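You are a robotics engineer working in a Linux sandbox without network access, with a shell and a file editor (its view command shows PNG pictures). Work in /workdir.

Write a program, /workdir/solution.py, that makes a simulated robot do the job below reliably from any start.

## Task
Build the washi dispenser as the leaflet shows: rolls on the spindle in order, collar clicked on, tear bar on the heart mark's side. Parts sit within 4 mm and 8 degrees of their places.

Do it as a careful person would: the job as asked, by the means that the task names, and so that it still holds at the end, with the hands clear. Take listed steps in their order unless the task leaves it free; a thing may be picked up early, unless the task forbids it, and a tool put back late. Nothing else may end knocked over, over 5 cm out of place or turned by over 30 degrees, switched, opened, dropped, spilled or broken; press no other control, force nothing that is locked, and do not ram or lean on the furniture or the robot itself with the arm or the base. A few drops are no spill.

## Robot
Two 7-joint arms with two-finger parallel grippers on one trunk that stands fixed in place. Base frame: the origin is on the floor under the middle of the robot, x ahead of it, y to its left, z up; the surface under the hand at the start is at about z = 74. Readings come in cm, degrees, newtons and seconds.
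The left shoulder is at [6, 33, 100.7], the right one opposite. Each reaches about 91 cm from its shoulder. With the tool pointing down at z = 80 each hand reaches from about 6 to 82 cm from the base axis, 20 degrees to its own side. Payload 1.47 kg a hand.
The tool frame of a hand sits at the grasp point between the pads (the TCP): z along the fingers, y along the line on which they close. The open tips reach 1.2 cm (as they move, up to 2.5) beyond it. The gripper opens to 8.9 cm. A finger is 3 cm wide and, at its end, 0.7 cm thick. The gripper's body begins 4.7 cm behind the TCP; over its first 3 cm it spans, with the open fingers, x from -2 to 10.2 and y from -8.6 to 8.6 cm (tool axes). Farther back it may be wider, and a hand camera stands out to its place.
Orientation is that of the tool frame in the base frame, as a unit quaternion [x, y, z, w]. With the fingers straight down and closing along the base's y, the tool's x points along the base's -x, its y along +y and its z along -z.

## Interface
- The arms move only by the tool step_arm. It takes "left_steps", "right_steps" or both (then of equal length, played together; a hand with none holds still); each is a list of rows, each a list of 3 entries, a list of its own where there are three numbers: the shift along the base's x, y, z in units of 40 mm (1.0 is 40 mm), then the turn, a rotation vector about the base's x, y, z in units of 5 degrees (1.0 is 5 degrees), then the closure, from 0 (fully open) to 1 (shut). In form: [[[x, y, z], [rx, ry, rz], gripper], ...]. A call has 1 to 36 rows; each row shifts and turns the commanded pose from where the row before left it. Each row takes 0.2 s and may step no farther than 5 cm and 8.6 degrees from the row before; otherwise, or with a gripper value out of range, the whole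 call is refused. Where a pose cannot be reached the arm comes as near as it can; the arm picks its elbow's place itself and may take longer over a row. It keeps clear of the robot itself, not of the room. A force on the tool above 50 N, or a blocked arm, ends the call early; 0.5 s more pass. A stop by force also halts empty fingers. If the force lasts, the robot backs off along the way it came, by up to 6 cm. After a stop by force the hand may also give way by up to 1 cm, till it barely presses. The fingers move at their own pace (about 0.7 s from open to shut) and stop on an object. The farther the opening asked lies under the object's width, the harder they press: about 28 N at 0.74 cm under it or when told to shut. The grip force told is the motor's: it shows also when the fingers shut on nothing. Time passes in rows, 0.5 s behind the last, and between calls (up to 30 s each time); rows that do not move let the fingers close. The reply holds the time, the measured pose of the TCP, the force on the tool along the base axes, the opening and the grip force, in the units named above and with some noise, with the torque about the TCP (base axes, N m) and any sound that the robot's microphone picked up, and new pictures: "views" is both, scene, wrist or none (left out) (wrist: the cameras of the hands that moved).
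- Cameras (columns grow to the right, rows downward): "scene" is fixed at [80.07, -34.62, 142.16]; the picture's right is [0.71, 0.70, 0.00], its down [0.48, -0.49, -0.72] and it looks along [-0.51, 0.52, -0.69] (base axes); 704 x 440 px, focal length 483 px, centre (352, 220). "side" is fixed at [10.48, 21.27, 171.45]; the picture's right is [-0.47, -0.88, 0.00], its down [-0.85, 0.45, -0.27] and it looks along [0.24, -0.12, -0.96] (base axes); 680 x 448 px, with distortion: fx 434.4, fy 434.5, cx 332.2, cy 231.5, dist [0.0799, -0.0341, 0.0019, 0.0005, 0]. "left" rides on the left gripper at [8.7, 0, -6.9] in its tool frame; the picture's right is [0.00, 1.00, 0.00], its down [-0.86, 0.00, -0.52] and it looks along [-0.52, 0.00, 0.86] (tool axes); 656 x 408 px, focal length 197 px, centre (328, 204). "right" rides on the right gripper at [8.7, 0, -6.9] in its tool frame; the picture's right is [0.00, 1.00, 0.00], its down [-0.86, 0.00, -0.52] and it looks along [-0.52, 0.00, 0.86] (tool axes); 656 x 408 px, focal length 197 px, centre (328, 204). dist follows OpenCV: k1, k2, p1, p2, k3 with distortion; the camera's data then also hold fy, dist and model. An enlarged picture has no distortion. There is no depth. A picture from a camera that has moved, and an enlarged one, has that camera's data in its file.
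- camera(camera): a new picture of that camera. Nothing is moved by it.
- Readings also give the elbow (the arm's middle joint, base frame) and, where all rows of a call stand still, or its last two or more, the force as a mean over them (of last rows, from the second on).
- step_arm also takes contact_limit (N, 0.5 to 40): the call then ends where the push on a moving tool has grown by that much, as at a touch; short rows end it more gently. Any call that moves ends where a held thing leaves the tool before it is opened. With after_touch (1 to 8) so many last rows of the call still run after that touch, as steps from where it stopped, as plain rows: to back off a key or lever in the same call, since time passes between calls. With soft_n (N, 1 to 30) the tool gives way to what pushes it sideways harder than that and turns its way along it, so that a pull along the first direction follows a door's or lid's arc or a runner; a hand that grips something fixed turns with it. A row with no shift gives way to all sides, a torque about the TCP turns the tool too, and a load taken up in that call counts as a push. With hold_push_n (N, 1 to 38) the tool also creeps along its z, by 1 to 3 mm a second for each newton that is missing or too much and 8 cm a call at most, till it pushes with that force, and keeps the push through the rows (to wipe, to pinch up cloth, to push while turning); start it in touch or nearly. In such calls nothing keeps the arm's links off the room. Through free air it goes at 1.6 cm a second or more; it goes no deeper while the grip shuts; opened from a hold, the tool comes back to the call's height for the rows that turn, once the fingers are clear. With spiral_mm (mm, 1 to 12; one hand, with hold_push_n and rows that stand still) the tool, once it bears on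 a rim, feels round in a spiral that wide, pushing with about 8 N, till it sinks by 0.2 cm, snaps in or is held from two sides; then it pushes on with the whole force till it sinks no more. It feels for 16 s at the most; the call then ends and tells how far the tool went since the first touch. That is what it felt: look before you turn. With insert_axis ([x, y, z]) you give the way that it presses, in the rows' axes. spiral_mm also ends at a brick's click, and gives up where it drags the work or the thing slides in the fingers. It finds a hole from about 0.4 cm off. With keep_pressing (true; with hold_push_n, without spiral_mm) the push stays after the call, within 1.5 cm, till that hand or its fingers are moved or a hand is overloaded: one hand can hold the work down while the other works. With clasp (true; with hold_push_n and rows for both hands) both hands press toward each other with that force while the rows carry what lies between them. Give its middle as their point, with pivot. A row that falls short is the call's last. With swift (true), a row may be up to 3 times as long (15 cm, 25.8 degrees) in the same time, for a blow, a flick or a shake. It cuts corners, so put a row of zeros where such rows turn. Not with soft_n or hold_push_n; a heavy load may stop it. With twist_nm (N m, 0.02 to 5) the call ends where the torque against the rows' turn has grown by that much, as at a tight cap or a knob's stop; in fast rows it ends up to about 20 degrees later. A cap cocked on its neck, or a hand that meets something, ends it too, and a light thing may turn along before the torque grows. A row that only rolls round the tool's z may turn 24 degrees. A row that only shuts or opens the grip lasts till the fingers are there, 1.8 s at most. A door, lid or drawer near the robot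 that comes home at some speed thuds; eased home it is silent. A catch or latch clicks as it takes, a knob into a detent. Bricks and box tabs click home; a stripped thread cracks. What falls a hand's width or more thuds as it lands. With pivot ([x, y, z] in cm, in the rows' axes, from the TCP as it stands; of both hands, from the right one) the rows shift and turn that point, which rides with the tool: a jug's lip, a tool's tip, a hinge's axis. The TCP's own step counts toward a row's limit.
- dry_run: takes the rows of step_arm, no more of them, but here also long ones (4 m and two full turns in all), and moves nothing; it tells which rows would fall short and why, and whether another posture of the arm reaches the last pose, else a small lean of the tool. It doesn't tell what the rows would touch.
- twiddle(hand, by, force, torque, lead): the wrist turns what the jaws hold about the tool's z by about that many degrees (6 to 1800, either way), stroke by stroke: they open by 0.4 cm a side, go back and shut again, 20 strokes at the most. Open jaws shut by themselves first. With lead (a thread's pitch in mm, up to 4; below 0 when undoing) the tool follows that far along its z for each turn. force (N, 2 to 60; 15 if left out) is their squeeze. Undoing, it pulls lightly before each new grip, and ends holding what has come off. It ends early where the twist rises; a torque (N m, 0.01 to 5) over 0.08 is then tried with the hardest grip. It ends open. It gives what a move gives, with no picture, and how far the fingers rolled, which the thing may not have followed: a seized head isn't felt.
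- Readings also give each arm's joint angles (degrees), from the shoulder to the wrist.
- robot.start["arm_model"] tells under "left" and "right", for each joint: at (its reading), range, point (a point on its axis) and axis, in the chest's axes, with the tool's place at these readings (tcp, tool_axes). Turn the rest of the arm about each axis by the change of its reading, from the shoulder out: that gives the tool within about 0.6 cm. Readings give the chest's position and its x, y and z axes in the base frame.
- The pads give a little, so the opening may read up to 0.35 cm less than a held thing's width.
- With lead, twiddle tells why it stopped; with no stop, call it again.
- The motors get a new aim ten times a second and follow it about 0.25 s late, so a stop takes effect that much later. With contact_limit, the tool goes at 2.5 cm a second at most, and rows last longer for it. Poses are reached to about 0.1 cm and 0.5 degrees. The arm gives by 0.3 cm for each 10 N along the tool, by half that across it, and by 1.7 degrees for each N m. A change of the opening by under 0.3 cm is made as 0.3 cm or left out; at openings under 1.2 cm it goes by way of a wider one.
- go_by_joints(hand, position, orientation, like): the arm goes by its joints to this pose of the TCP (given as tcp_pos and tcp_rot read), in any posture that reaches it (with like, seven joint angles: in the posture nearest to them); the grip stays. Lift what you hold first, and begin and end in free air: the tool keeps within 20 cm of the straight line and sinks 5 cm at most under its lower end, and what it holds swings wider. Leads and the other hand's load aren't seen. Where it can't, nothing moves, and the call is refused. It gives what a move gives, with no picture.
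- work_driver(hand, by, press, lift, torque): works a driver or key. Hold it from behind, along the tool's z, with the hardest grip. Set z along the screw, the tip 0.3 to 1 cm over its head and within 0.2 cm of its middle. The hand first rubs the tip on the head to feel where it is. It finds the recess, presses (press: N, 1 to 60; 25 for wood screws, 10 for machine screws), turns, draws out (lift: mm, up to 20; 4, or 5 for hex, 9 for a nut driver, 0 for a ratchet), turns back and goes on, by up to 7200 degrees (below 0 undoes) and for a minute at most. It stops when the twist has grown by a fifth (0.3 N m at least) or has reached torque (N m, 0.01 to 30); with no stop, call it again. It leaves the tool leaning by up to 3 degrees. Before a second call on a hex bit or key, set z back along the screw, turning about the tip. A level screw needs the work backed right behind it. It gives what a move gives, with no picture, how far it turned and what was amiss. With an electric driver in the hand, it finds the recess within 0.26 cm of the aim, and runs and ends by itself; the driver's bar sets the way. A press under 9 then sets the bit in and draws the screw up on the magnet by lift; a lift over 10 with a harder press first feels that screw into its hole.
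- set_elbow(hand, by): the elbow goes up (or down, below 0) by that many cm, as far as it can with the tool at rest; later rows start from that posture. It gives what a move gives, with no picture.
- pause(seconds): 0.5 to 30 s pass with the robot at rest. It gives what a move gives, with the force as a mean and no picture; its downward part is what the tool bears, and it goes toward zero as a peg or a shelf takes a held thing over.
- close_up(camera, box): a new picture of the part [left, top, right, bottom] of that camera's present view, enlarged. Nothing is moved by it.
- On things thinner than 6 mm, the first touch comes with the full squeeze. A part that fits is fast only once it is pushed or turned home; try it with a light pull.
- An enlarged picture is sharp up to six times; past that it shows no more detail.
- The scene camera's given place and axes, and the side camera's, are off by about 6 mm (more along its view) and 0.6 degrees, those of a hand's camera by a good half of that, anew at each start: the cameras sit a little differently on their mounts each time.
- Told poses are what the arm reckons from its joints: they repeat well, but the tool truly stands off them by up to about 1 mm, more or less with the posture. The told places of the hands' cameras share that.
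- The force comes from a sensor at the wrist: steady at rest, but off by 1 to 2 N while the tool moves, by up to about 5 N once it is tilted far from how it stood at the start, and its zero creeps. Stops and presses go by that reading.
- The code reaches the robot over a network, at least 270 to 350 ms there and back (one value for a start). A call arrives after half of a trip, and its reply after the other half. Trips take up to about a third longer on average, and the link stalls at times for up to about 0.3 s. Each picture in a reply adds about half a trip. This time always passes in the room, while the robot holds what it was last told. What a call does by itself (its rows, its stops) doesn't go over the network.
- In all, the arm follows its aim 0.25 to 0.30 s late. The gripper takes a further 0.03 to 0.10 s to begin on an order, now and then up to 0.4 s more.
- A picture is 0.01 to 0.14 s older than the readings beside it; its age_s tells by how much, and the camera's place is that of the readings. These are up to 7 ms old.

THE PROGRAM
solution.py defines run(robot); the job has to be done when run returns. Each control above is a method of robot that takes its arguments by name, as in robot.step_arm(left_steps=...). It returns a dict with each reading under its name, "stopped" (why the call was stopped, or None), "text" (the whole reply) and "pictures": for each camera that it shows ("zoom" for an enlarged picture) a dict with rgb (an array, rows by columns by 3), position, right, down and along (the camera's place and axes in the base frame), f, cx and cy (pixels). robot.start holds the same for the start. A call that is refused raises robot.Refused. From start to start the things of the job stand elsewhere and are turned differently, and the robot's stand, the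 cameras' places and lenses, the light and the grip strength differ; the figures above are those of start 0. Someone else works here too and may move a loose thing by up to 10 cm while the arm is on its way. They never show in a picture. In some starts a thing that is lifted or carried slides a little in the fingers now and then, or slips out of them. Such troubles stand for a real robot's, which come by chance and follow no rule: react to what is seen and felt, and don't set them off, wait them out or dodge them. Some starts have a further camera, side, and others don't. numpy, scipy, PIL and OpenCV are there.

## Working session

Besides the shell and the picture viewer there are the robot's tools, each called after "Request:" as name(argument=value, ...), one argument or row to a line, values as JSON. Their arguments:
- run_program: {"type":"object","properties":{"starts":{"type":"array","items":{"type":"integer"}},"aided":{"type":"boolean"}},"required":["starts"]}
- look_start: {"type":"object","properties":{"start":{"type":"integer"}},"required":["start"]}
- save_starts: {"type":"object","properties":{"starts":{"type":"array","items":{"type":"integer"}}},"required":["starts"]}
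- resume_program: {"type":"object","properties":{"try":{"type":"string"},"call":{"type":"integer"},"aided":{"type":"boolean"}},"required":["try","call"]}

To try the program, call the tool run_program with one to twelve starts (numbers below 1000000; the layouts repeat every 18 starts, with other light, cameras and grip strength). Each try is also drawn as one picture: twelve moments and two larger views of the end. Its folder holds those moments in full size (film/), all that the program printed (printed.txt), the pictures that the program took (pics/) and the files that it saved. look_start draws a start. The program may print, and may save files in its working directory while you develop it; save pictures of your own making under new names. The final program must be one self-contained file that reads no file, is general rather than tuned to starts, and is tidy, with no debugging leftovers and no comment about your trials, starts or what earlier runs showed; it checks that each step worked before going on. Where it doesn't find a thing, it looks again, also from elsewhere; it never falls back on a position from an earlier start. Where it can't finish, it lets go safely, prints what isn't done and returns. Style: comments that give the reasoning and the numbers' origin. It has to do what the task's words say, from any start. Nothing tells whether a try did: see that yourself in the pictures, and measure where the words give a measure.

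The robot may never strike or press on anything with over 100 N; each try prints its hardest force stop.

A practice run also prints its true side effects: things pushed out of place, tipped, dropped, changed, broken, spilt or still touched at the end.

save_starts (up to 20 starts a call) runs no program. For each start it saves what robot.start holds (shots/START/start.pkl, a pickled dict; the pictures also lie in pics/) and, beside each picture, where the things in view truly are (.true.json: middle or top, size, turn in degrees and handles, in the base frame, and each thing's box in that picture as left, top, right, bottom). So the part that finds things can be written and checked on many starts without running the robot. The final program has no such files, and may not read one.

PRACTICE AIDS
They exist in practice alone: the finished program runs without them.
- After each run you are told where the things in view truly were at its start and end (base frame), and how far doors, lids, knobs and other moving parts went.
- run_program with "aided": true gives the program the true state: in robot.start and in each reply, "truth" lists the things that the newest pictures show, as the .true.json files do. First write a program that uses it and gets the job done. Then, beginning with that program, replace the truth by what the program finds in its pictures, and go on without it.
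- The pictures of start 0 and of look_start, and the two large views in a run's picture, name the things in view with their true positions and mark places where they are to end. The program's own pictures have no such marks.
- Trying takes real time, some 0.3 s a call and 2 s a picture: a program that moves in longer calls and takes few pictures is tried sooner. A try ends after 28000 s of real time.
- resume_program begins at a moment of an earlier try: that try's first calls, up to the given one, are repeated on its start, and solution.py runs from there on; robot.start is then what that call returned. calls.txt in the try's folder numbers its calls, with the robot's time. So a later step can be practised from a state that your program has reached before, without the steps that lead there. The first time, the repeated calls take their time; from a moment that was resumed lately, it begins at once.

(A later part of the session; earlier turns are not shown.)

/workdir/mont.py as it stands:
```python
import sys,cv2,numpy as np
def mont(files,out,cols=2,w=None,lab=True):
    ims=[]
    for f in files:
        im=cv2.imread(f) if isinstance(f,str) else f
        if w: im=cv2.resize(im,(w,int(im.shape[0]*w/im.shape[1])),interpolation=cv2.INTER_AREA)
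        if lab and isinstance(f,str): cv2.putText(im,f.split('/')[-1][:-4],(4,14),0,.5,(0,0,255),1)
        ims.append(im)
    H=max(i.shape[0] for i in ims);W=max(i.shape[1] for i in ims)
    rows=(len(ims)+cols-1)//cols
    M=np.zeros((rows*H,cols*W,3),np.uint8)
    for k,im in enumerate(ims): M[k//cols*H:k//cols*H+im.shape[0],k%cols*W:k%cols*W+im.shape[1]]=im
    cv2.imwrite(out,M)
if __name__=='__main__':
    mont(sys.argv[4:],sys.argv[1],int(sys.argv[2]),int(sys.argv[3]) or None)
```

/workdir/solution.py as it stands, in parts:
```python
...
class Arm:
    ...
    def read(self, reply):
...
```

Request:
run_program(
  starts=[418,492,493,494,495,496,497,498,499,500,501,502],
)

```text
start 418: the program ran to its end; ended at 809 s after 403 calls; force stops 0; side effects: none; picture: runs/037_start418/film.png
truly, at the start (base frame, cm): dispenser cheek middle [30.2, 21.4, 78.7], turned -90.0 degrees; dispenser cheek middle [36.2, 21.4, 78.7], turned -90.0 degrees; tear bar middle [45.7, 21.0, 76.5], turned -90.0 degrees; roll spindle middle [41.2, 5.4, 76.7], turned 6.0 degrees; washi roll middle [27.9, -25.9, 75.8], turned 40.0 degrees; washi roll middle [36.0, -19.7, 75.8], turned 47.0 degrees; washi roll middle [52.3, -9.3, 75.8], turned 104.0 degrees; washi roll middle [32.7, -9.3, 75.8], turned 76.0 degrees; washi roll middle [23.7, -7.4, 75.7], turned -8.0 degrees; spindle collar middle [44.5, 5.5, 75.6], turned 20.0 degrees; dispenser kit board middle [39.2, 2.0, 75.4], turned -90.0 degrees; dispenser base middle [34.2, 2.0, 76.0], turned -90.0 degrees; folded teal t-shirt middle [58.2, -38.4, 77.0], turned -89.0 degrees; folded teal t-shirt middle [58.8, -37.8, 75.0], turned -91.0 degrees; dispenser leaflet middle [71.1, 7.2, 87.3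], turned -100.0 degrees; yellow t-shirt middle [61.3, 43.3, 77.7], its own corners (two of the hem, then the upper outer ends) [[62.8, 38.5, 74.5], [56.8, 40.2, 74.6], [52.6, 43.1, 74.5], [62.6, 46.8, 74.6]], the middle of its top edge [56.8, 41.5, 79.1], 18% lying open
truly, at the end (base frame, cm): dispenser cheek middle [34.3, 7.5, 79.0], turned 0.0 degrees; dispenser cheek middle [34.3, -3.6, 79.0], turned 0.0 degrees; tear bar middle [31.2, 2.0, 80.3], turned -90.0 degrees; roll spindle middle [35.6, 1.9, 81.0], turned 0.0 degrees; washi roll middle [35.6, 5.1, 81.0], turned 0.0 degrees; washi roll middle [35.6, 3.3, 81.0], turned -180.0 degrees; washi roll middle [35.6, 1.8, 81.0], turned -180.0 degrees; washi roll middle [35.6, 0.3, 81.0], turned -180.0 degrees; washi roll middle [35.6, -1.2, 81.0], turned 0.0 degrees; spindle collar middle [35.6, -2.6, 81.0], turned 0.0 degrees; folded teal t-shirt middle [58.2, -38.4, 77.0], turned -89.0 degrees; folded teal t-shirt middle [58.8, -37.8, 75.0], turned -91.0 degrees; yellow t-shirt middle [61.3, 43.3, 77.7], its own corners (two of the hem, then the upper outer ends) [[62.8, 38.5, 74.5], [56.8, 40.2, 74.6], [52.6, 43.1, 74.5], [62.6, 46.8, 74.6]], the middle of its top edge [56.8, 41.5, 79.1], 18% lying open
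The dispenser is built.

start 492: the program ran to its end; ended at 737 s after 369 calls; force stops 0; side effects: none; picture: runs/037_start492/film.png
truly, at the start (base frame, cm): dispenser cheek middle [35.2, 16.4, 78.7], turned -90.0 degrees; dispenser cheek middle [41.2, 16.4, 78.7], turned -90.0 degrees; tear bar middle [50.7, 16.0, 76.5], turned -90.0 degrees; roll spindle middle [57.1, -3.9, 76.5], turned -96.0 degrees; washi roll middle [31.2, -24.7, 75.8], turned 103.0 degrees; washi roll middle [52.9, -26.4, 75.8], turned -42.0 degrees; washi roll middle [28.4, -2.9, 75.5], turned 41.0 degrees; washi roll middle [55.5, -16.9, 75.8], turned 7.0 degrees; washi roll middle [48.3, -14.7, 75.8], turned -40.0 degrees; spindle collar middle [30.1, 7.1, 75.6], turned 143.0 degrees; dispenser base middle [39.2, -3.0, 76.0], turned -90.0 degrees; dispenser kit board middle [44.2, -3.0, 75.4], turned -90.0 degrees; folded teal t-shirt middle [63.2, -43.4, 77.0], turned -89.0 degrees; folded teal t-shirt middle [63.8, -42.8, 75.0], turned -91.0 degrees
truly, at the end (base frame, cm): dispenser cheek middle [39.3, 2.6, 79.0], turned 0.0 degrees; dispenser cheek middle [39.3, -8.6, 79.0], turned 0.0 degrees; tear bar middle [36.3, -3.0, 80.3], turned -90.0 degrees; roll spindle middle [40.6, -3.0, 81.0], turned 0.0 degrees; washi roll middle [40.6, 0.2, 81.0], turned 180.0 degrees; washi roll middle [40.6, -1.3, 81.0], turned 180.0 degrees; washi roll middle [40.6, -3.1, 81.0], turned 180.0 degrees; washi roll middle [40.6, -4.6, 81.0], turned 0.0 degrees; washi roll middle [40.6, -6.1, 81.0], turned 180.0 degrees; spindle collar middle [40.6, -7.5, 81.0], turned 0.0 degrees
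The dispenser is built.

start 493: the program ran to its end; ended at 748 s after 370 calls; force stops 0; side effects: none; picture: runs/037_start493/film.png
truly, at the start (base frame, cm): dispenser cheek middle [30.2, 16.4, 78.7], turned -90.0 degrees; dispenser cheek middle [36.2, 16.4, 78.7], turned -90.0 degrees; tear bar middle [45.7, 16.0, 76.5], turned -90.0 degrees; roll spindle middle [44.1, -3.5, 76.7], turned -41.0 degrees; washi roll middle [28.0, -28.3, 75.8], turned -4.0 degrees; washi roll middle [52.8, -15.0, 75.8], turned -93.0 degrees; washi roll middle [38.4, -27.1, 75.8], turned -134.0 degrees; washi roll middle [25.3, 0.7, 75.8], turned -80.0 degrees; washi roll middle [45.2, -17.0, 75.8], turned 130.0 degrees; spindle collar middle [23.9, -17.6, 75.5], turned -77.0 degrees; dispenser base middle [34.2, -3.0, 76.0], turned -90.0 degrees; dispenser kit board middle [39.2, -3.0, 75.4], turned -90.0 degrees; folded teal t-shirt middle [58.2, -43.4, 77.0], turned -89.0 degrees; folded teal t-shirt middle [58.8, -42.8, 75.0], turned -91.0 degrees
truly, at the end (base frame, cm): dispenser cheek middle [34.3, 2.6, 79.0], turned 0.0 degrees; dispenser cheek middle [34.3, -8.6, 79.0], turned 0.0 degrees; tear bar middle [31.2, -3.0, 80.3], turned -90.0 degrees; roll spindle middle [35.5, -2.9, 81.0], turned 0.0 degrees; washi roll middle [35.6, 0.2, 81.0], turned 0.0 degrees; washi roll middle [35.6, -1.5, 81.0], turned 180.0 degrees; washi roll middle [35.6, -3.1, 81.0], turned 180.0 degrees; washi roll middle [35.5, -4.6, 81.0], turned 180.0 degrees; washi roll middle [35.5, -6.1, 81.0], turned 0.0 degrees; spindle collar middle [35.5, -7.4, 81.0], turned 180.0 degrees; folded teal t-shirt middle [58.2, -43.4, 77.0], turned -89.0 degrees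; yellow t-shirt middle [61.3, 38.3, 77.7], its own corners (two of the hem, then the upper outer ends) [[62.8, 33.5, 74.5], [56.8, 35.2, 74.6], [52.6, 38.1, 74.5], [62.6, 41.8, 74.6]], the middle of its top edge [56.8, 36.5, 79.1], 18% lying open; t-shirt basket middle [60.2, 38.0, 77.2], turned 0.0 degrees; folded teal t-shirt middle [58.8, -42.8, 75.0], turned -91.0 degrees
The dispenser is built.

start 494: the program ran to its end; ended at 764 s after 376 calls; force stops 0; side effects: none; picture: runs/037_start494/film.png
truly, at the start (base frame, cm): dispenser cheek middle [30.2, 26.4, 78.7], turned -90.0 degrees; dispenser cheek middle [36.2, 26.4, 78.7], turned -90.0 degrees; tear bar middle [45.7, 26.0, 76.5], turned -90.0 degrees; roll spindle middle [58.8, 26.8, 75.6], turned 8.0 degrees; washi roll middle [37.0, -14.6, 75.8], turned 60.0 degrees; washi roll middle [52.4, -14.5, 75.8], turned 177.0 degrees; washi roll middle [27.0, -18.7, 75.8], turned 120.0 degrees; washi roll middle [30.7, -4.6, 75.8], turned 152.0 degrees; washi roll middle [48.4, 6.7, 75.8], turned 15.0 degrees; spindle collar middle [48.8, -4.9, 75.6], turned 110.0 degrees; dispenser kit board middle [39.2, 7.0, 75.4], turned -90.0 degrees; dispenser base middle [34.2, 7.0, 76.0], turned -90.0 degrees; dispenser leaflet middle [73.4, 6.7, 87.3], turned -80.0 degrees; folded teal t-shirt middle [58.2, -33.4, 77.0], turned -89.0 degrees; folded teal t-shirt middle [58.8, -32.8, 75.0], turned -91.0 degrees; yellow t-shirt middle [61.3, 48.3, 77.7], its own corners (two of the hem, then the upper outer ends) [[62.8, 43.5, 74.5], [56.8, 45.2, 74.6], [52.6, 48.1, 74.5], [62.6, 51.8, 74.6]], the middle of its top edge [56.8, 46.5, 79.1], 18% lying open
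truly, at the end (base frame, cm): dispenser cheek middle [34.3, 12.5, 79.0], turned 0.0 degrees; dispenser cheek middle [34.3, 1.4, 79.0], turned 0.0 degrees; tear bar middle [31.2, 7.0, 80.3], turned -90.0 degrees; roll spindle middle [35.7, 6.9, 81.0], turned 0.0 degrees; washi roll middle [35.6, 10.1, 81.0], turned -180.0 degrees; washi roll middle [35.7, 8.3, 81.0], turned 180.0 degrees; washi roll middle [35.6, 6.8, 81.0], turned -4.0 degrees; washi roll middle [35.6, 5.3, 81.0], turned -180.0 degrees; washi roll middle [35.6, 3.8, 81.0], turned 0.0 degrees; spindle collar middle [35.7, 2.4, 81.0], turned -180.0 degrees; folded teal t-shirt middle [58.2, -33.4, 77.0], turned -89.0 degrees; dispenser base middle [34.2, 7.0, 76.0], turned -90.0 degrees; dispenser kit board middle [39.2, 7.0, 75.4], turned -90.0 degrees; folded teal t-shirt middle [58.8, -32.8, 75.0], turned -91.0 degrees
The dispenser is built.

start 495: the program ran to its end; ended at 763 s after 379 calls; force stops 0; side effects: none; picture: runs/037_start495/film.png
truly, at the start (base frame, cm): dispenser cheek middle [40.2, 26.4, 78.7], turned -90.0 degrees; dispenser cheek middle [46.2, 26.4, 78.7], turned -90.0 degrees; tear bar middle [55.7, 26.0, 76.5], turned -90.0 degrees; roll spindle middle [56.0, 15.4, 76.7], turned -105.0 degrees; washi roll middle [37.2, -19.2, 75.8], turned -38.0 degrees; washi roll middle [63.9, -5.2, 75.8], turned -71.0 degrees; washi roll middle [34.4, 9.0, 75.8], turned 129.0 degrees; washi roll middle [34.3, -8.9, 75.8], turned -175.0 degrees; washi roll middle [56.6, 7.3, 75.8], turned 176.0 degrees; spindle collar middle [53.2, -8.9, 75.6], turned -112.0 degrees; dispenser base middle [44.2, 7.0, 76.0], turned -90.0 degrees; dispenser kit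 board middle [49.2, 7.0, 75.4], turned -90.0 degrees; folded teal t-shirt middle [68.2, -33.4, 77.0], turned -89.0 degrees; yellow t-shirt middle [71.4, 48.3, 77.7], its own corners (two of the hem, then the upper outer ends) [[72.8, 43.4, 74.5], [66.8, 45.2, 74.6], [62.7, 48.1, 74.5], [72.7, 51.8, 74.6]], the middle of its top edge [66.8, 46.5, 79.1], 18% lying open; folded teal t-shirt middle [68.8, -32.9, 75.0], turned -91.0 degrees; t-shirt basket middle [70.2, 48.0, 77.2], turned 0.0 degrees
truly, at the end (base frame, cm): dispenser cheek middle [44.3, 12.5, 79.0], turned 0.0 degrees; dispenser cheek middle [44.3, 1.4, 79.0], turned 0.0 degrees; tear bar middle [41.3, 7.0, 80.3], turned -90.0 degrees; roll spindle middle [45.7, 7.0, 81.0], turned -180.0 degrees; washi roll middle [45.7, 10.2, 81.0], turned 0.0 degrees; washi roll middle [45.7, 8.4, 81.0], turned 0.0 degrees; washi roll middle [45.7, 6.9, 81.0], turned 180.0 degrees; washi roll middle [45.7, 5.3, 81.0], turned -180.0 degrees; washi roll middle [45.7, 3.8, 81.0], turned -180.0 degrees; spindle collar middle [45.7, 2.5, 81.0], turned 0.0 degrees; dispenser base middle [44.2, 7.0, 76.0], turned -90.0 degrees
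The dispenser is built.

start 496: the program ran to its end; ended at 815 s after 411 calls; force stops 0; side effects: none; picture: runs/037_start496/film.png
truly, at the start (base frame, cm): dispenser cheek middle [30.2, 16.4, 78.7], turned -90.0 degrees; dispenser cheek middle [36.2, 16.4, 78.7], turned -90.0 degrees; tear bar middle [45.7, 16.0, 76.5], turned -90.0 degrees; roll spindle middle [45.8, -18.5, 76.7], turned 173.0 degrees; washi roll middle [39.0, -17.6, 75.8], turned 38.0 degrees; washi roll middle [52.9, -21.5, 75.8], turned 12.0 degrees; washi roll middle [34.4, -26.0, 75.8], turned 73.0 degrees; washi roll middle [25.6, -13.3, 75.8], turned 0.0 degrees; washi roll middle [24.9, -6.2, 75.8], turned 107.0 degrees; spindle collar middle [46.1, 2.5, 75.6], turned -150.0 degrees; folded teal t-shirt middle [58.2, -43.4, 77.0], turned -89.0 degrees; dispenser kit board middle [39.2, -3.0, 75.4], turned -90.0 degrees; dispenser base middle [34.2, -3.0, 76.0], turned -90.0 degrees; folded teal t-shirt middle [58.8, -42.9, 75.0], turned -91.0 degrees; dispenser leaflet middle [72.5, -4.9, 87.3], turned -103.0 degrees; yellow t-shirt middle [61.4, 38.3, 77.7], its own corners (two of the hem, then the upper outer ends) [[62.8, 33.4, 74.5], [56.8, 35.2, 74.6], [52.7, 38.1, 74.5], [62.7, 41.8, 74.6]], the middle of its top edge [56.8, 36.5, 79.1], 18% lying open
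truly, at the end (base frame, cm): dispenser cheek middle [34.3, 2.5, 79.0], turned 0.0 degrees; dispenser cheek middle [34.3, -8.5, 79.0], turned 0.0 degrees; tear bar middle [31.2, -3.0, 80.3], turned -90.0 degrees; roll spindle middle [35.6, -2.9, 81.0], turned -180.0 degrees; washi roll middle [35.6, 0.3, 81.0], turned 0.0 degrees; washi roll middle [35.6, -1.4, 81.0], turned 0.0 degrees; washi roll middle [35.6, -3.0, 81.0], turned 0.0 degrees; washi roll middle [35.6, -4.5, 81.0], turned 180.0 degrees; washi roll middle [35.6, -6.0, 81.0], turned -180.0 degrees; spindle collar middle [35.6, -7.4, 81.0], turned -180.0 degrees; folded teal t-shirt middle [58.2, -43.4, 77.0], turned -89.0 degrees; yellow t-shirt middle [61.4, 38.3, 77.7], its own corners (two of the hem, then the upper outer ends) [[62.8, 33.4, 74.5], [56.8, 35.2, 74.6], [52.7, 38.1, 74.5], [62.7, 41.8, 74.6]], the middle of its top edge [56.8, 36.5, 79.1], 18% lying open; t-shirt basket middle [60.2, 38.0, 77.2], turned 0.0 degrees; folded teal t-shirt middle [58.8, -42.9, 75.0], turned -91.0 degrees
The dispenser is built.

start 497: the program ran to its end; ended at 784 s after 389 calls; force stops 0; side effects: none; picture: runs/037_start497/film.png
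truly, at the start (base frame, cm): dispenser cheek middle [30.2, 31.4, 78.7], turned -90.0 degrees; dispenser cheek middle [36.2, 31.4, 78.7], turned -90.0 degrees; tear bar middle [45.7, 31.0, 76.5], turned -90.0 degrees; roll spindle middle [45.3, 20.2, 76.7], turned 87.0 degrees; washi roll middle [34.3, -12.3, 75.8], turned -14.0 degrees; washi roll middle [54.6, -8.1, 75.7], turned -46.0 degrees; washi roll middle [42.0, -15.4, 75.8], turned 46.0 degrees; washi roll middle [24.9, -5.6, 75.8], turned 175.0 degrees; washi roll middle [39.6, 0.4, 75.8], turned 125.0 degrees; spindle collar middle [25.8, 10.4, 75.6], turned 3.0 degrees; dispenser base middle [34.2, 12.0, 76.0], turned -90.0 degrees; dispenser kit board middle [39.2, 12.0, 75.4], turned -90.0 degrees; dispenser leaflet middle [71.1, 12.1, 87.3], turned -83.0 degrees; folded teal t-shirt middle [58.2, -28.4, 77.0], turned -89.0 degrees; folded teal t-shirt middle [58.8, -27.8, 75.0], turned -91.0 degrees
truly, at the end (base frame, cm): dispenser cheek middle [34.3, 17.6, 79.0], turned 0.0 degrees; dispenser cheek middle [34.3, 6.5, 79.0], turned 0.0 degrees; tear bar middle [31.2, 12.1, 80.3], turned -90.0 degrees; roll spindle middle [35.6, 12.0, 81.0], turned -180.0 degrees; washi roll middle [35.6, 15.2, 81.0], turned 0.0 degrees; washi roll middle [35.6, 13.7, 81.0], turned 0.0 degrees; washi roll middle [35.7, 11.9, 81.0], turned 180.0 degrees; washi roll middle [35.6, 10.4, 81.0], turned -180.0 degrees; washi roll middle [35.6, 8.9, 81.0], turned 180.0 degrees; spindle collar middle [35.6, 7.5, 81.0], turned 0.0 degrees; dispenser base middle [34.2, 12.0, 76.0], turned -90.0 degrees; dispenser kit board middle [39.2, 12.0, 75.4], turned -90.0 degrees; folded teal t-shirt middle [58.2, -28.4,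 77.0], turned -89.0 degrees; folded teal t-shirt middle [58.8, -27.8, 75.0], turned -91.0 degrees
The dispenser is built.

start 498: the program ran to its end; ended at 779 s after 390 calls; force stops 0; side effects: none; picture: runs/037_start498/film.png
truly, at the start (base frame, cm): dispenser cheek middle [30.2, 31.4, 78.7], turned -90.0 degrees; dispenser cheek middle [36.2, 31.4, 78.7], turned -90.0 degrees; tear bar middle [45.7, 31.0, 76.5], turned -90.0 degrees; roll spindle middle [52.0, 26.5, 76.7], turned -166.0 degrees; washi roll middle [29.2, -11.5, 75.8], turned -90.0 degrees; washi roll middle [42.8, -12.4, 75.8], turned 77.0 degrees; washi roll middle [26.9, -3.4, 75.8], turned -40.0 degrees; washi roll middle [24.4, 13.1, 75.8], turned 0.0 degrees; washi roll middle [48.7, -0.6, 75.8], turned -128.0 degrees; spindle collar middle [49.6, 17.2, 75.6], turned 74.0 degrees; dispenser base middle [34.2, 12.0, 76.0], turned -90.0 degrees; dispenser kit board middle [39.2, 12.0, 75.4], turned -90.0 degrees; folded teal t-shirt middle [58.2, -28.4, 77.0], turned -89.0 degrees; folded teal t-shirt middle [58.8, -27.9, 75.0], turned -91.0 degrees; dispenser leaflet middle [68.9, 18.2, 87.3], turned -84.0 degrees
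truly, at the end (base frame, cm): dispenser cheek middle [34.3, 17.5, 79.0], turned 0.0 degrees; dispenser cheek middle [34.3, 6.4, 79.0], turned 0.0 degrees; tear bar middle [31.2, 12.0, 80.3], turned -90.0 degrees; roll spindle middle [35.6, 12.0, 81.0], turned 180.0 degrees; washi roll middle [35.6, 15.2, 81.0], turned 0.0 degrees; washi roll middle [35.6, 13.6, 81.0], turned 180.0 degrees; washi roll middle [35.6, 11.9, 81.0], turned 0.0 degrees; washi roll middle [35.6, 10.4, 81.0], turned 180.0 degrees; washi roll middle [35.5, 8.8, 81.0], turned 179.0 degrees; spindle collar middle [35.6, 7.5, 81.0], turned 180.0 degrees; dispenser base middle [34.2, 12.0, 76.0], turned -90.0 degrees; dispenser kit board middle [39.2, 12.0, 75.4], turned -90.0 degrees; folded teal t-shirt middle [58.2, -28.4, 77.0], turned -89.0 degrees; folded teal t-shirt middle [58.8, -27.9, 75.0], turned -91.0 degrees
The dispenser is built.

start 499: the program ran to its end; ended at 763 s after 376 calls; force stops 0; side effects: none; picture: runs/037_start499/film.png
truly, at the start (base frame, cm): dispenser cheek middle [30.2, 11.4, 78.7], turned -90.0 degrees; dispenser cheek middle [36.2, 11.4, 78.7], turned -90.0 degrees; tear bar middle [45.7, 11.0, 76.5], turned -90.0 degrees; roll spindle middle [36.3, -28.6, 76.7], turned -68.0 degrees; washi roll middle [25.4, -23.5, 75.8], turned 119.0 degrees; washi roll middle [23.8, -12.6, 75.7], turned -127.0 degrees; washi roll middle [44.6, -21.5, 75.8], turned -38.0 degrees; washi roll middle [24.5, 4.3, 75.8], turned 51.0 degrees; washi roll middle [52.7, -22.5, 75.8], turned -101.0 degrees; spindle collar middle [48.9, -6.7, 75.6], turned -33.0 degrees; dispenser base middle [34.2, -8.0, 76.0], turned -90.0 degrees; dispenser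 kit board middle [39.2, -8.0, 75.4], turned -90.0 degrees; folded teal t-shirt middle [58.2, -48.4, 77.0], turned -89.0 degrees
truly, at the end (base frame, cm): dispenser cheek middle [34.3, -2.5, 79.0], turned 0.0 degrees; dispenser cheek middle [34.3, -13.6, 79.0], turned 0.0 degrees; tear bar middle [31.2, -8.0, 80.3], turned -90.0 degrees; roll spindle middle [35.6, -8.1, 81.0], turned 0.0 degrees; washi roll middle [35.6, -4.9, 81.0], turned -180.0 degrees; washi roll middle [35.6, -6.6, 81.0], turned 0.0 degrees; washi roll middle [35.6, -8.1, 81.0], turned 0.0 degrees; washi roll middle [35.6, -9.6, 81.0], turned 1.0 degrees; washi roll middle [35.6, -11.2, 81.0], turned -180.0 degrees; spindle collar middle [35.6, -12.6, 81.0], turned 0.0 degrees; dispenser base middle [34.2, -8.0, 76.0], turned -90.0 degrees; yellow t-shirt middle [61.3, 33.3, 77.7], its own corners (two of the hem, then the upper outer ends) [[62.8, 28.5, 74.5], [56.8, 30.2, 74.6], [52.6, 33.1, 74.5], [62.6, 36.8, 74.6]], the middle of its top edge [56.8, 31.5, 79.1], 18% lying open; t-shirt basket middle [60.2, 33.0, 77.2], turned 0.0 degrees; dispenser kit board middle [39.2, -8.0, 75.4], turned -90.0 degrees; folded teal t-shirt middle [58.2, -48.4, 77.0], turned -89.0 degrees
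The dispenser is built.

start 500: the program ran to its end; ended at 835 s after 408 calls; force stops 0; side effects: none; picture: runs/037_start500/film.png
truly, at the start (base frame, cm): dispenser cheek middle [30.2, 31.4, 78.7], turned -90.0 degrees; dispenser cheek middle [36.2, 31.4, 78.7], turned -90.0 degrees; tear bar middle [45.7, 31.0, 76.5], turned -90.0 degrees; roll spindle middle [42.6, -11.8, 76.7], turned 47.0 degrees; washi roll middle [30.9, -0.7, 75.8], turned -97.0 degrees; washi roll middle [52.9, -6.1, 75.8], turned 172.0 degrees; washi roll middle [53.6, 0.3, 75.8], turned 85.0 degrees; washi roll middle [23.2, -3.4, 75.5], turned 81.0 degrees; washi roll middle [52.5, 21.6, 75.8], turned -151.0 degrees; spindle collar middle [42.6, -1.8, 75.6], turned 16.0 degrees; dispenser base middle [34.2, 12.0, 76.0], turned -90.0 degrees; dispenser kit board middle [39.2, 12.0, 75.4], turned -90.0 degrees; dispenser leaflet middle [71.7, 14.1, 87.3], turned -93.0 degrees; yellow t-shirt middle [61.4, 53.3, 77.7], its own corners (two of the hem, then the upper outer ends) [[62.8, 48.4, 74.5], [56.8, 50.2, 74.6], [52.7, 53.1, 74.5], [62.7, 56.8, 74.6]], the middle of its top edge [56.8, 51.5, 79.1], 18% lying open; t-shirt basket middle [60.2, 53.0, 77.2], turned 0.0 degrees; folded teal t-shirt middle [58.2, -28.4, 77.0], turned -89.0 degrees
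truly, at the end (base frame, cm): dispenser cheek middle [34.0, 17.5, 79.0], turned 2.0 degrees; dispenser cheek middle [34.3, 6.4, 79.0], turned 1.0 degrees; tear bar middle [31.0, 11.9, 80.3], turned -88.0 degrees; roll spindle middle [35.4, 11.9, 81.0], turned -179.0 degrees; washi roll middle [35.3, 15.1, 81.0], turned 1.0 degrees; washi roll middle [35.4, 13.3, 81.0], turned -179.0 degrees; washi roll middle [35.4, 11.8, 81.0], turned -179.0 degrees; washi roll middle [35.4, 10.3, 81.0], turned -179.0 degrees; washi roll middle [35.5, 8.8, 81.0], turned -179.0 degrees; spindle collar middle [35.5, 7.4, 81.0], turned 1.0 degrees; dispenser base middle [34.0, 12.0, 76.0], turned -89.0 degrees; dispenser kit board middle [39.2, 12.0, 75.4], turned -90.0 degrees; folded teal t-shirt middle [58.2, -28.4, 77.0], turned -89.0 degrees; folded teal t-shirt middle [58.8, -27.9, 75.0], turned -91.0 degrees
The dispenser is built.

start 501: the program ran to its end; ended at 740 s after 376 calls; force stops 0; side effects: none; picture: runs/037_start501/film.png
truly, at the start (base frame, cm): dispenser cheek middle [45.2, 16.4, 78.7], turned -90.0 degrees; dispenser cheek middle [51.2, 16.4, 78.7], turned -90.0 degrees; tear bar middle [60.7, 16.0, 76.5], turned -90.0 degrees; roll spindle middle [58.9, 4.7, 76.7], turned 55.0 degrees; washi roll middle [42.0, -24.6, 75.8], turned 89.0 degrees; washi roll middle [55.7, -20.1, 75.8], turned 62.0 degrees; washi roll middle [65.8, -24.1, 75.8], turned 142.0 degrees; washi roll middle [44.3, -14.2, 75.8], turned 113.0 degrees; washi roll middle [59.9, -12.3, 75.8], turned 91.0 degrees; spindle collar middle [69.9, -15.3, 75.3], turned 117.0 degrees; dispenser base middle [49.2, -3.0, 76.0], turned -90.0 degrees; dispenser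 kit board middle [54.2, -3.0, 75.4], turned -90.0 degrees
truly, at the end (base frame, cm): dispenser cheek middle [49.3, 2.5, 79.0], turned 0.0 degrees; dispenser cheek middle [49.2, -8.6, 79.0], turned 0.0 degrees; tear bar middle [46.1, -3.1, 80.3], turned -90.0 degrees; roll spindle middle [50.5, -3.0, 81.0], turned 0.0 degrees; washi roll middle [50.5, 0.1, 81.0], turned 0.0 degrees; washi roll middle [50.5, -1.6, 81.0], turned 0.0 degrees; washi roll middle [50.5, -3.1, 81.0], turned 0.0 degrees; washi roll middle [50.5, -4.7, 81.0], turned -180.0 degrees; washi roll middle [50.5, -6.2, 81.0], turned 0.0 degrees; spindle collar middle [50.5, -7.5, 81.0], turned 180.0 degrees
The dispenser is built.

start 502: the program ran to its end; ended at 880 s after 422 calls; force stops 0; side effects: none; picture: runs/037_start502/film.png
truly, at the start (base frame, cm): dispenser cheek middle [35.2, 21.4, 78.7], turned -90.0 degrees; dispenser cheek middle [41.2, 21.4, 78.7], turned -90.0 degrees; tear bar middle [50.7, 21.0, 76.5], turned -90.0 degrees; roll spindle middle [28.6, -22.7, 80.5], turned -100.0 degrees; washi roll middle [58.4, -10.8, 75.8], turned -101.0 degrees; washi roll middle [28.0, 3.4, 75.4], turned 89.0 degrees; washi roll middle [45.7, -19.7, 75.8], turned 10.0 degrees; washi roll middle [60.4, -3.6, 75.4], turned 79.0 degrees; washi roll middle [36.2, -22.5, 75.8], turned -174.0 degrees; spindle collar middle [50.4, 2.6, 75.6], turned 75.0 degrees; dispenser base middle [39.2, 2.0, 76.0], turned -90.0 degrees; dispenser kit board middle [44.2, 2.0, 75.4], turned -90.0 degrees; folded teal t-shirt middle [63.2, -38.4, 77.0], turned -89.0 degrees; folded teal t-shirt middle [63.8, -37.8, 75.0], turned -91.0 degrees; dispenser leaflet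 middle [77.0, 7.7, 87.3], turned -98.0 degrees; yellow t-shirt middle [66.3, 43.3, 77.7], its own corners (two of the hem, then the upper outer ends) [[67.8, 38.5, 74.5], [61.8, 40.2, 74.6], [57.6, 43.1, 74.5], [67.6, 46.8, 74.6]], the middle of its top edge [61.8, 41.5, 79.1], 18% lying open
truly, at the end (base frame, cm): dispenser cheek middle [39.3, 7.5, 79.0], turned 0.0 degrees; dispenser cheek middle [39.3, -3.5, 79.0], turned 0.0 degrees; tear bar middle [36.2, 2.0, 80.3], turned -90.0 degrees; roll spindle middle [40.7, 2.0, 81.0], turned 0.0 degrees; washi roll middle [40.7, 5.1, 81.0], turned 0.0 degrees; washi roll middle [40.7, 3.4, 81.0], turned 0.0 degrees; washi roll middle [40.7, 1.9, 81.0], turned 0.0 degrees; washi roll middle [40.7, 0.4, 81.0], turned -180.0 degrees; washi roll middle [40.7, -1.1, 81.0], turned -180.0 degrees; spindle collar middle [40.7, -2.5, 81.0], turned -180.0 degrees
the first cheek has left the fingers
The dispenser is built.
```

```bash
cd /workdir; awk '/STEP first cheek/{f=1} f{print}' runs/037_start500/log.txt | grep -E "STEP|LOWER|CONFIRM|TEXT" | cut -c1-150; grep -c "REFUTED" runs/037_*/log.txt | tr '\n' ' '; grep -h "STEP spindle" runs/037_*/log.txt | awk 'NR%2==1{printf "%s ",$1}'; python3 mont.py v/m500.png 2 640 $(ls runs/037_start500/o*conf.jpg | tail -1) $(ls runs/037_start500/film/* | tail -1)
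```

```text
[556s #277] STEP first cheek
[592s #294] LOWER first cheek True height 0.0 off [ 0.06  0.02 -0.01]
[601s #301] CONFIRM first cheek 2 0.66 506 [ 0.07 -0.04 -0.    0.02 -0.05  0.05] | host 0.83 404 [-0.   -0.01 -0.01  0.07 -0.07  0.01] | obs [array([-
[609s #303] STEP second cheek
[670s #327]   TEXT step_arm ['the left tool went since the first touch: [-0.02, -0.03, -0.07]']
[670s #327] LOWER second cheek False height 0.0 off [-0.09 -0.05  0.33]
[682s #335] LOWER second cheek True height 0.0 off [0.01 0.01 0.08]
[691s #342] CONFIRM second cheek 2 0.65 557 [ 0.1   0.03  0.06 -0.32 -0.21  0.18] | host 0.66 913 [ 0.04  0.04  0.01 -0.12  0.02 -0.06] | obs [array([
[700s #344] STEP spindle
[750s #364] LOWER spindle True height 0.0 off [-0.02  0.01 -0.14]
[759s #371] CONFIRM spindle 2 0.59 434 [-0.04 -0.01  0.02 -0.13  0.45  0.  ] | host 0.59 1000 [ 0.04  0.    0.   -0.01 -0.02 -0.21] | obs [array([-0.1
[767s #373] STEP tear bar
[801s #391] LOWER tear bar True height 0.0 off [ 0.   -0.03 -0.01]
[810s #398] CONFIRM tear bar 2 0.79 502 [ 0.02 -0.01 -0.03 -0.57  0.18  0.24] | host 0.57 1294 [ 0.   -0.01  0.02 -0.13  0.01  0.06] | obs [array([-0.
[818s #400] STEP check_dispenser
[825s #405] CONFIRM first cheek 2 0.52 399 [ 0.01  0.13 -0.14  0.4  -0.22 -0.17] | host 0.63 1480 [-0.    0.14 -0.14  0.4   0.06 -0.21] | obs [array([
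[825s #405] CONFIRM second cheek 2 0.69 337 [ 0.    0.16 -0.13  0.36 -0.06  0.22] | host 0.57 1655 [-0.02  0.13 -0.17  0.24  0.02 -0.13] | obs [array(
[825s #405] CONFIRM spindle 2 0.6 610 [-0.01 -0.15 -0.08 -0.06 -0.32 -0.  ] | host 0.58 1805 [ 0.01  0.12 -0.12  0.29  0.03 -0.11] | obs [array([-0.06
[825s #405] CONFIRM tear bar 2 0.68 561 [ 0.15 -0.03 -0.11  0.44 -0.19 -0.01] | host 0.56 1456 [ 0.01  0.12 -0.09  0.32  0.04 -0.16] | obs [array([ 0.
runs/037_start418/log.txt:0 runs/037_start492/log.txt:0 runs/037_start493/log.txt:0 runs/037_start494/log.txt:0 runs/037_start495/log.txt:0 runs/037_start496/log.txt:0 runs/037_start497/log.txt:0 runs/037_start498/log.txt:0 runs/037_start499/log.txt:0 runs/037_start500/log.txt:0 runs/037_start501/log.txt:0 runs/037_start502/log.txt:0 [110s [102s [100s [118s [120s [106s [119s [126s [104s [127s [98s [115s 
```

View /workdir/v/m500.png

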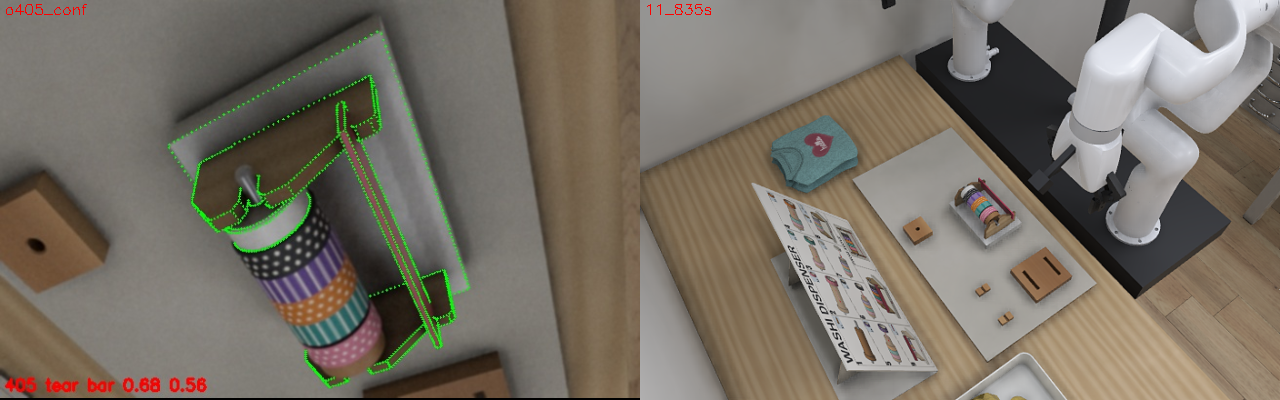

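```bash
cd /workdir; cp -r src /tmp/src_v037; cat src/*.py > solution.py; python3 -c "import ast;ast.parse(open('solution.py').read())"; wc -l solution.py; grep -nE "open\(|pickle|imwrite|truth|aided|debug|TODO|trial|earlier run|import " solution.py; grep -n "print(" solution.py; awk 'length>120' solution.py; sed -n 1,24p solution.py; md5sum solution.py
```

```text
2213 solution.py
11:import copy
12:import functools
13:import heapq
14:import itertools
16:import cv2
17:import numpy as np
18:from scipy.spatial.transform import Rotation
2190:                print(trouble)
2212:            print(trouble)
2213:    print("Not done: " + "; ".join(name for name, _ in steps) if steps else "The dispenser is built.")
"""Build the washi tape dispenser as its leaflet shows.

The spindle is stood in the stand and takes the five rolls and the collar. Then the two cheeks go into the base,
the loaded spindle into their notches and the tear bar into their slits, on the side of the heart mark.

Parts are found by fitting models of their edges to the hand cameras' pictures, once those cameras have been
calibrated on the base. The joints have under a millimetre of play, so a held part is measured against its host
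just before it goes in, and again after it has been let go. After a mishap all loose parts are looked for anew
and the step is repeated.
"""
import copy
import functools
import heapq
import itertools

import cv2
import numpy as np
from scipy.spatial.transform import Rotation

# ------------------------------------------------------------------ frames
# Lengths are in cm and angles in degrees. A pose is a 4 x 4 matrix.

X, Y, Z = np.eye(3)

b59e049a8e934b97331cefbb03ccbc95  solution.py
```

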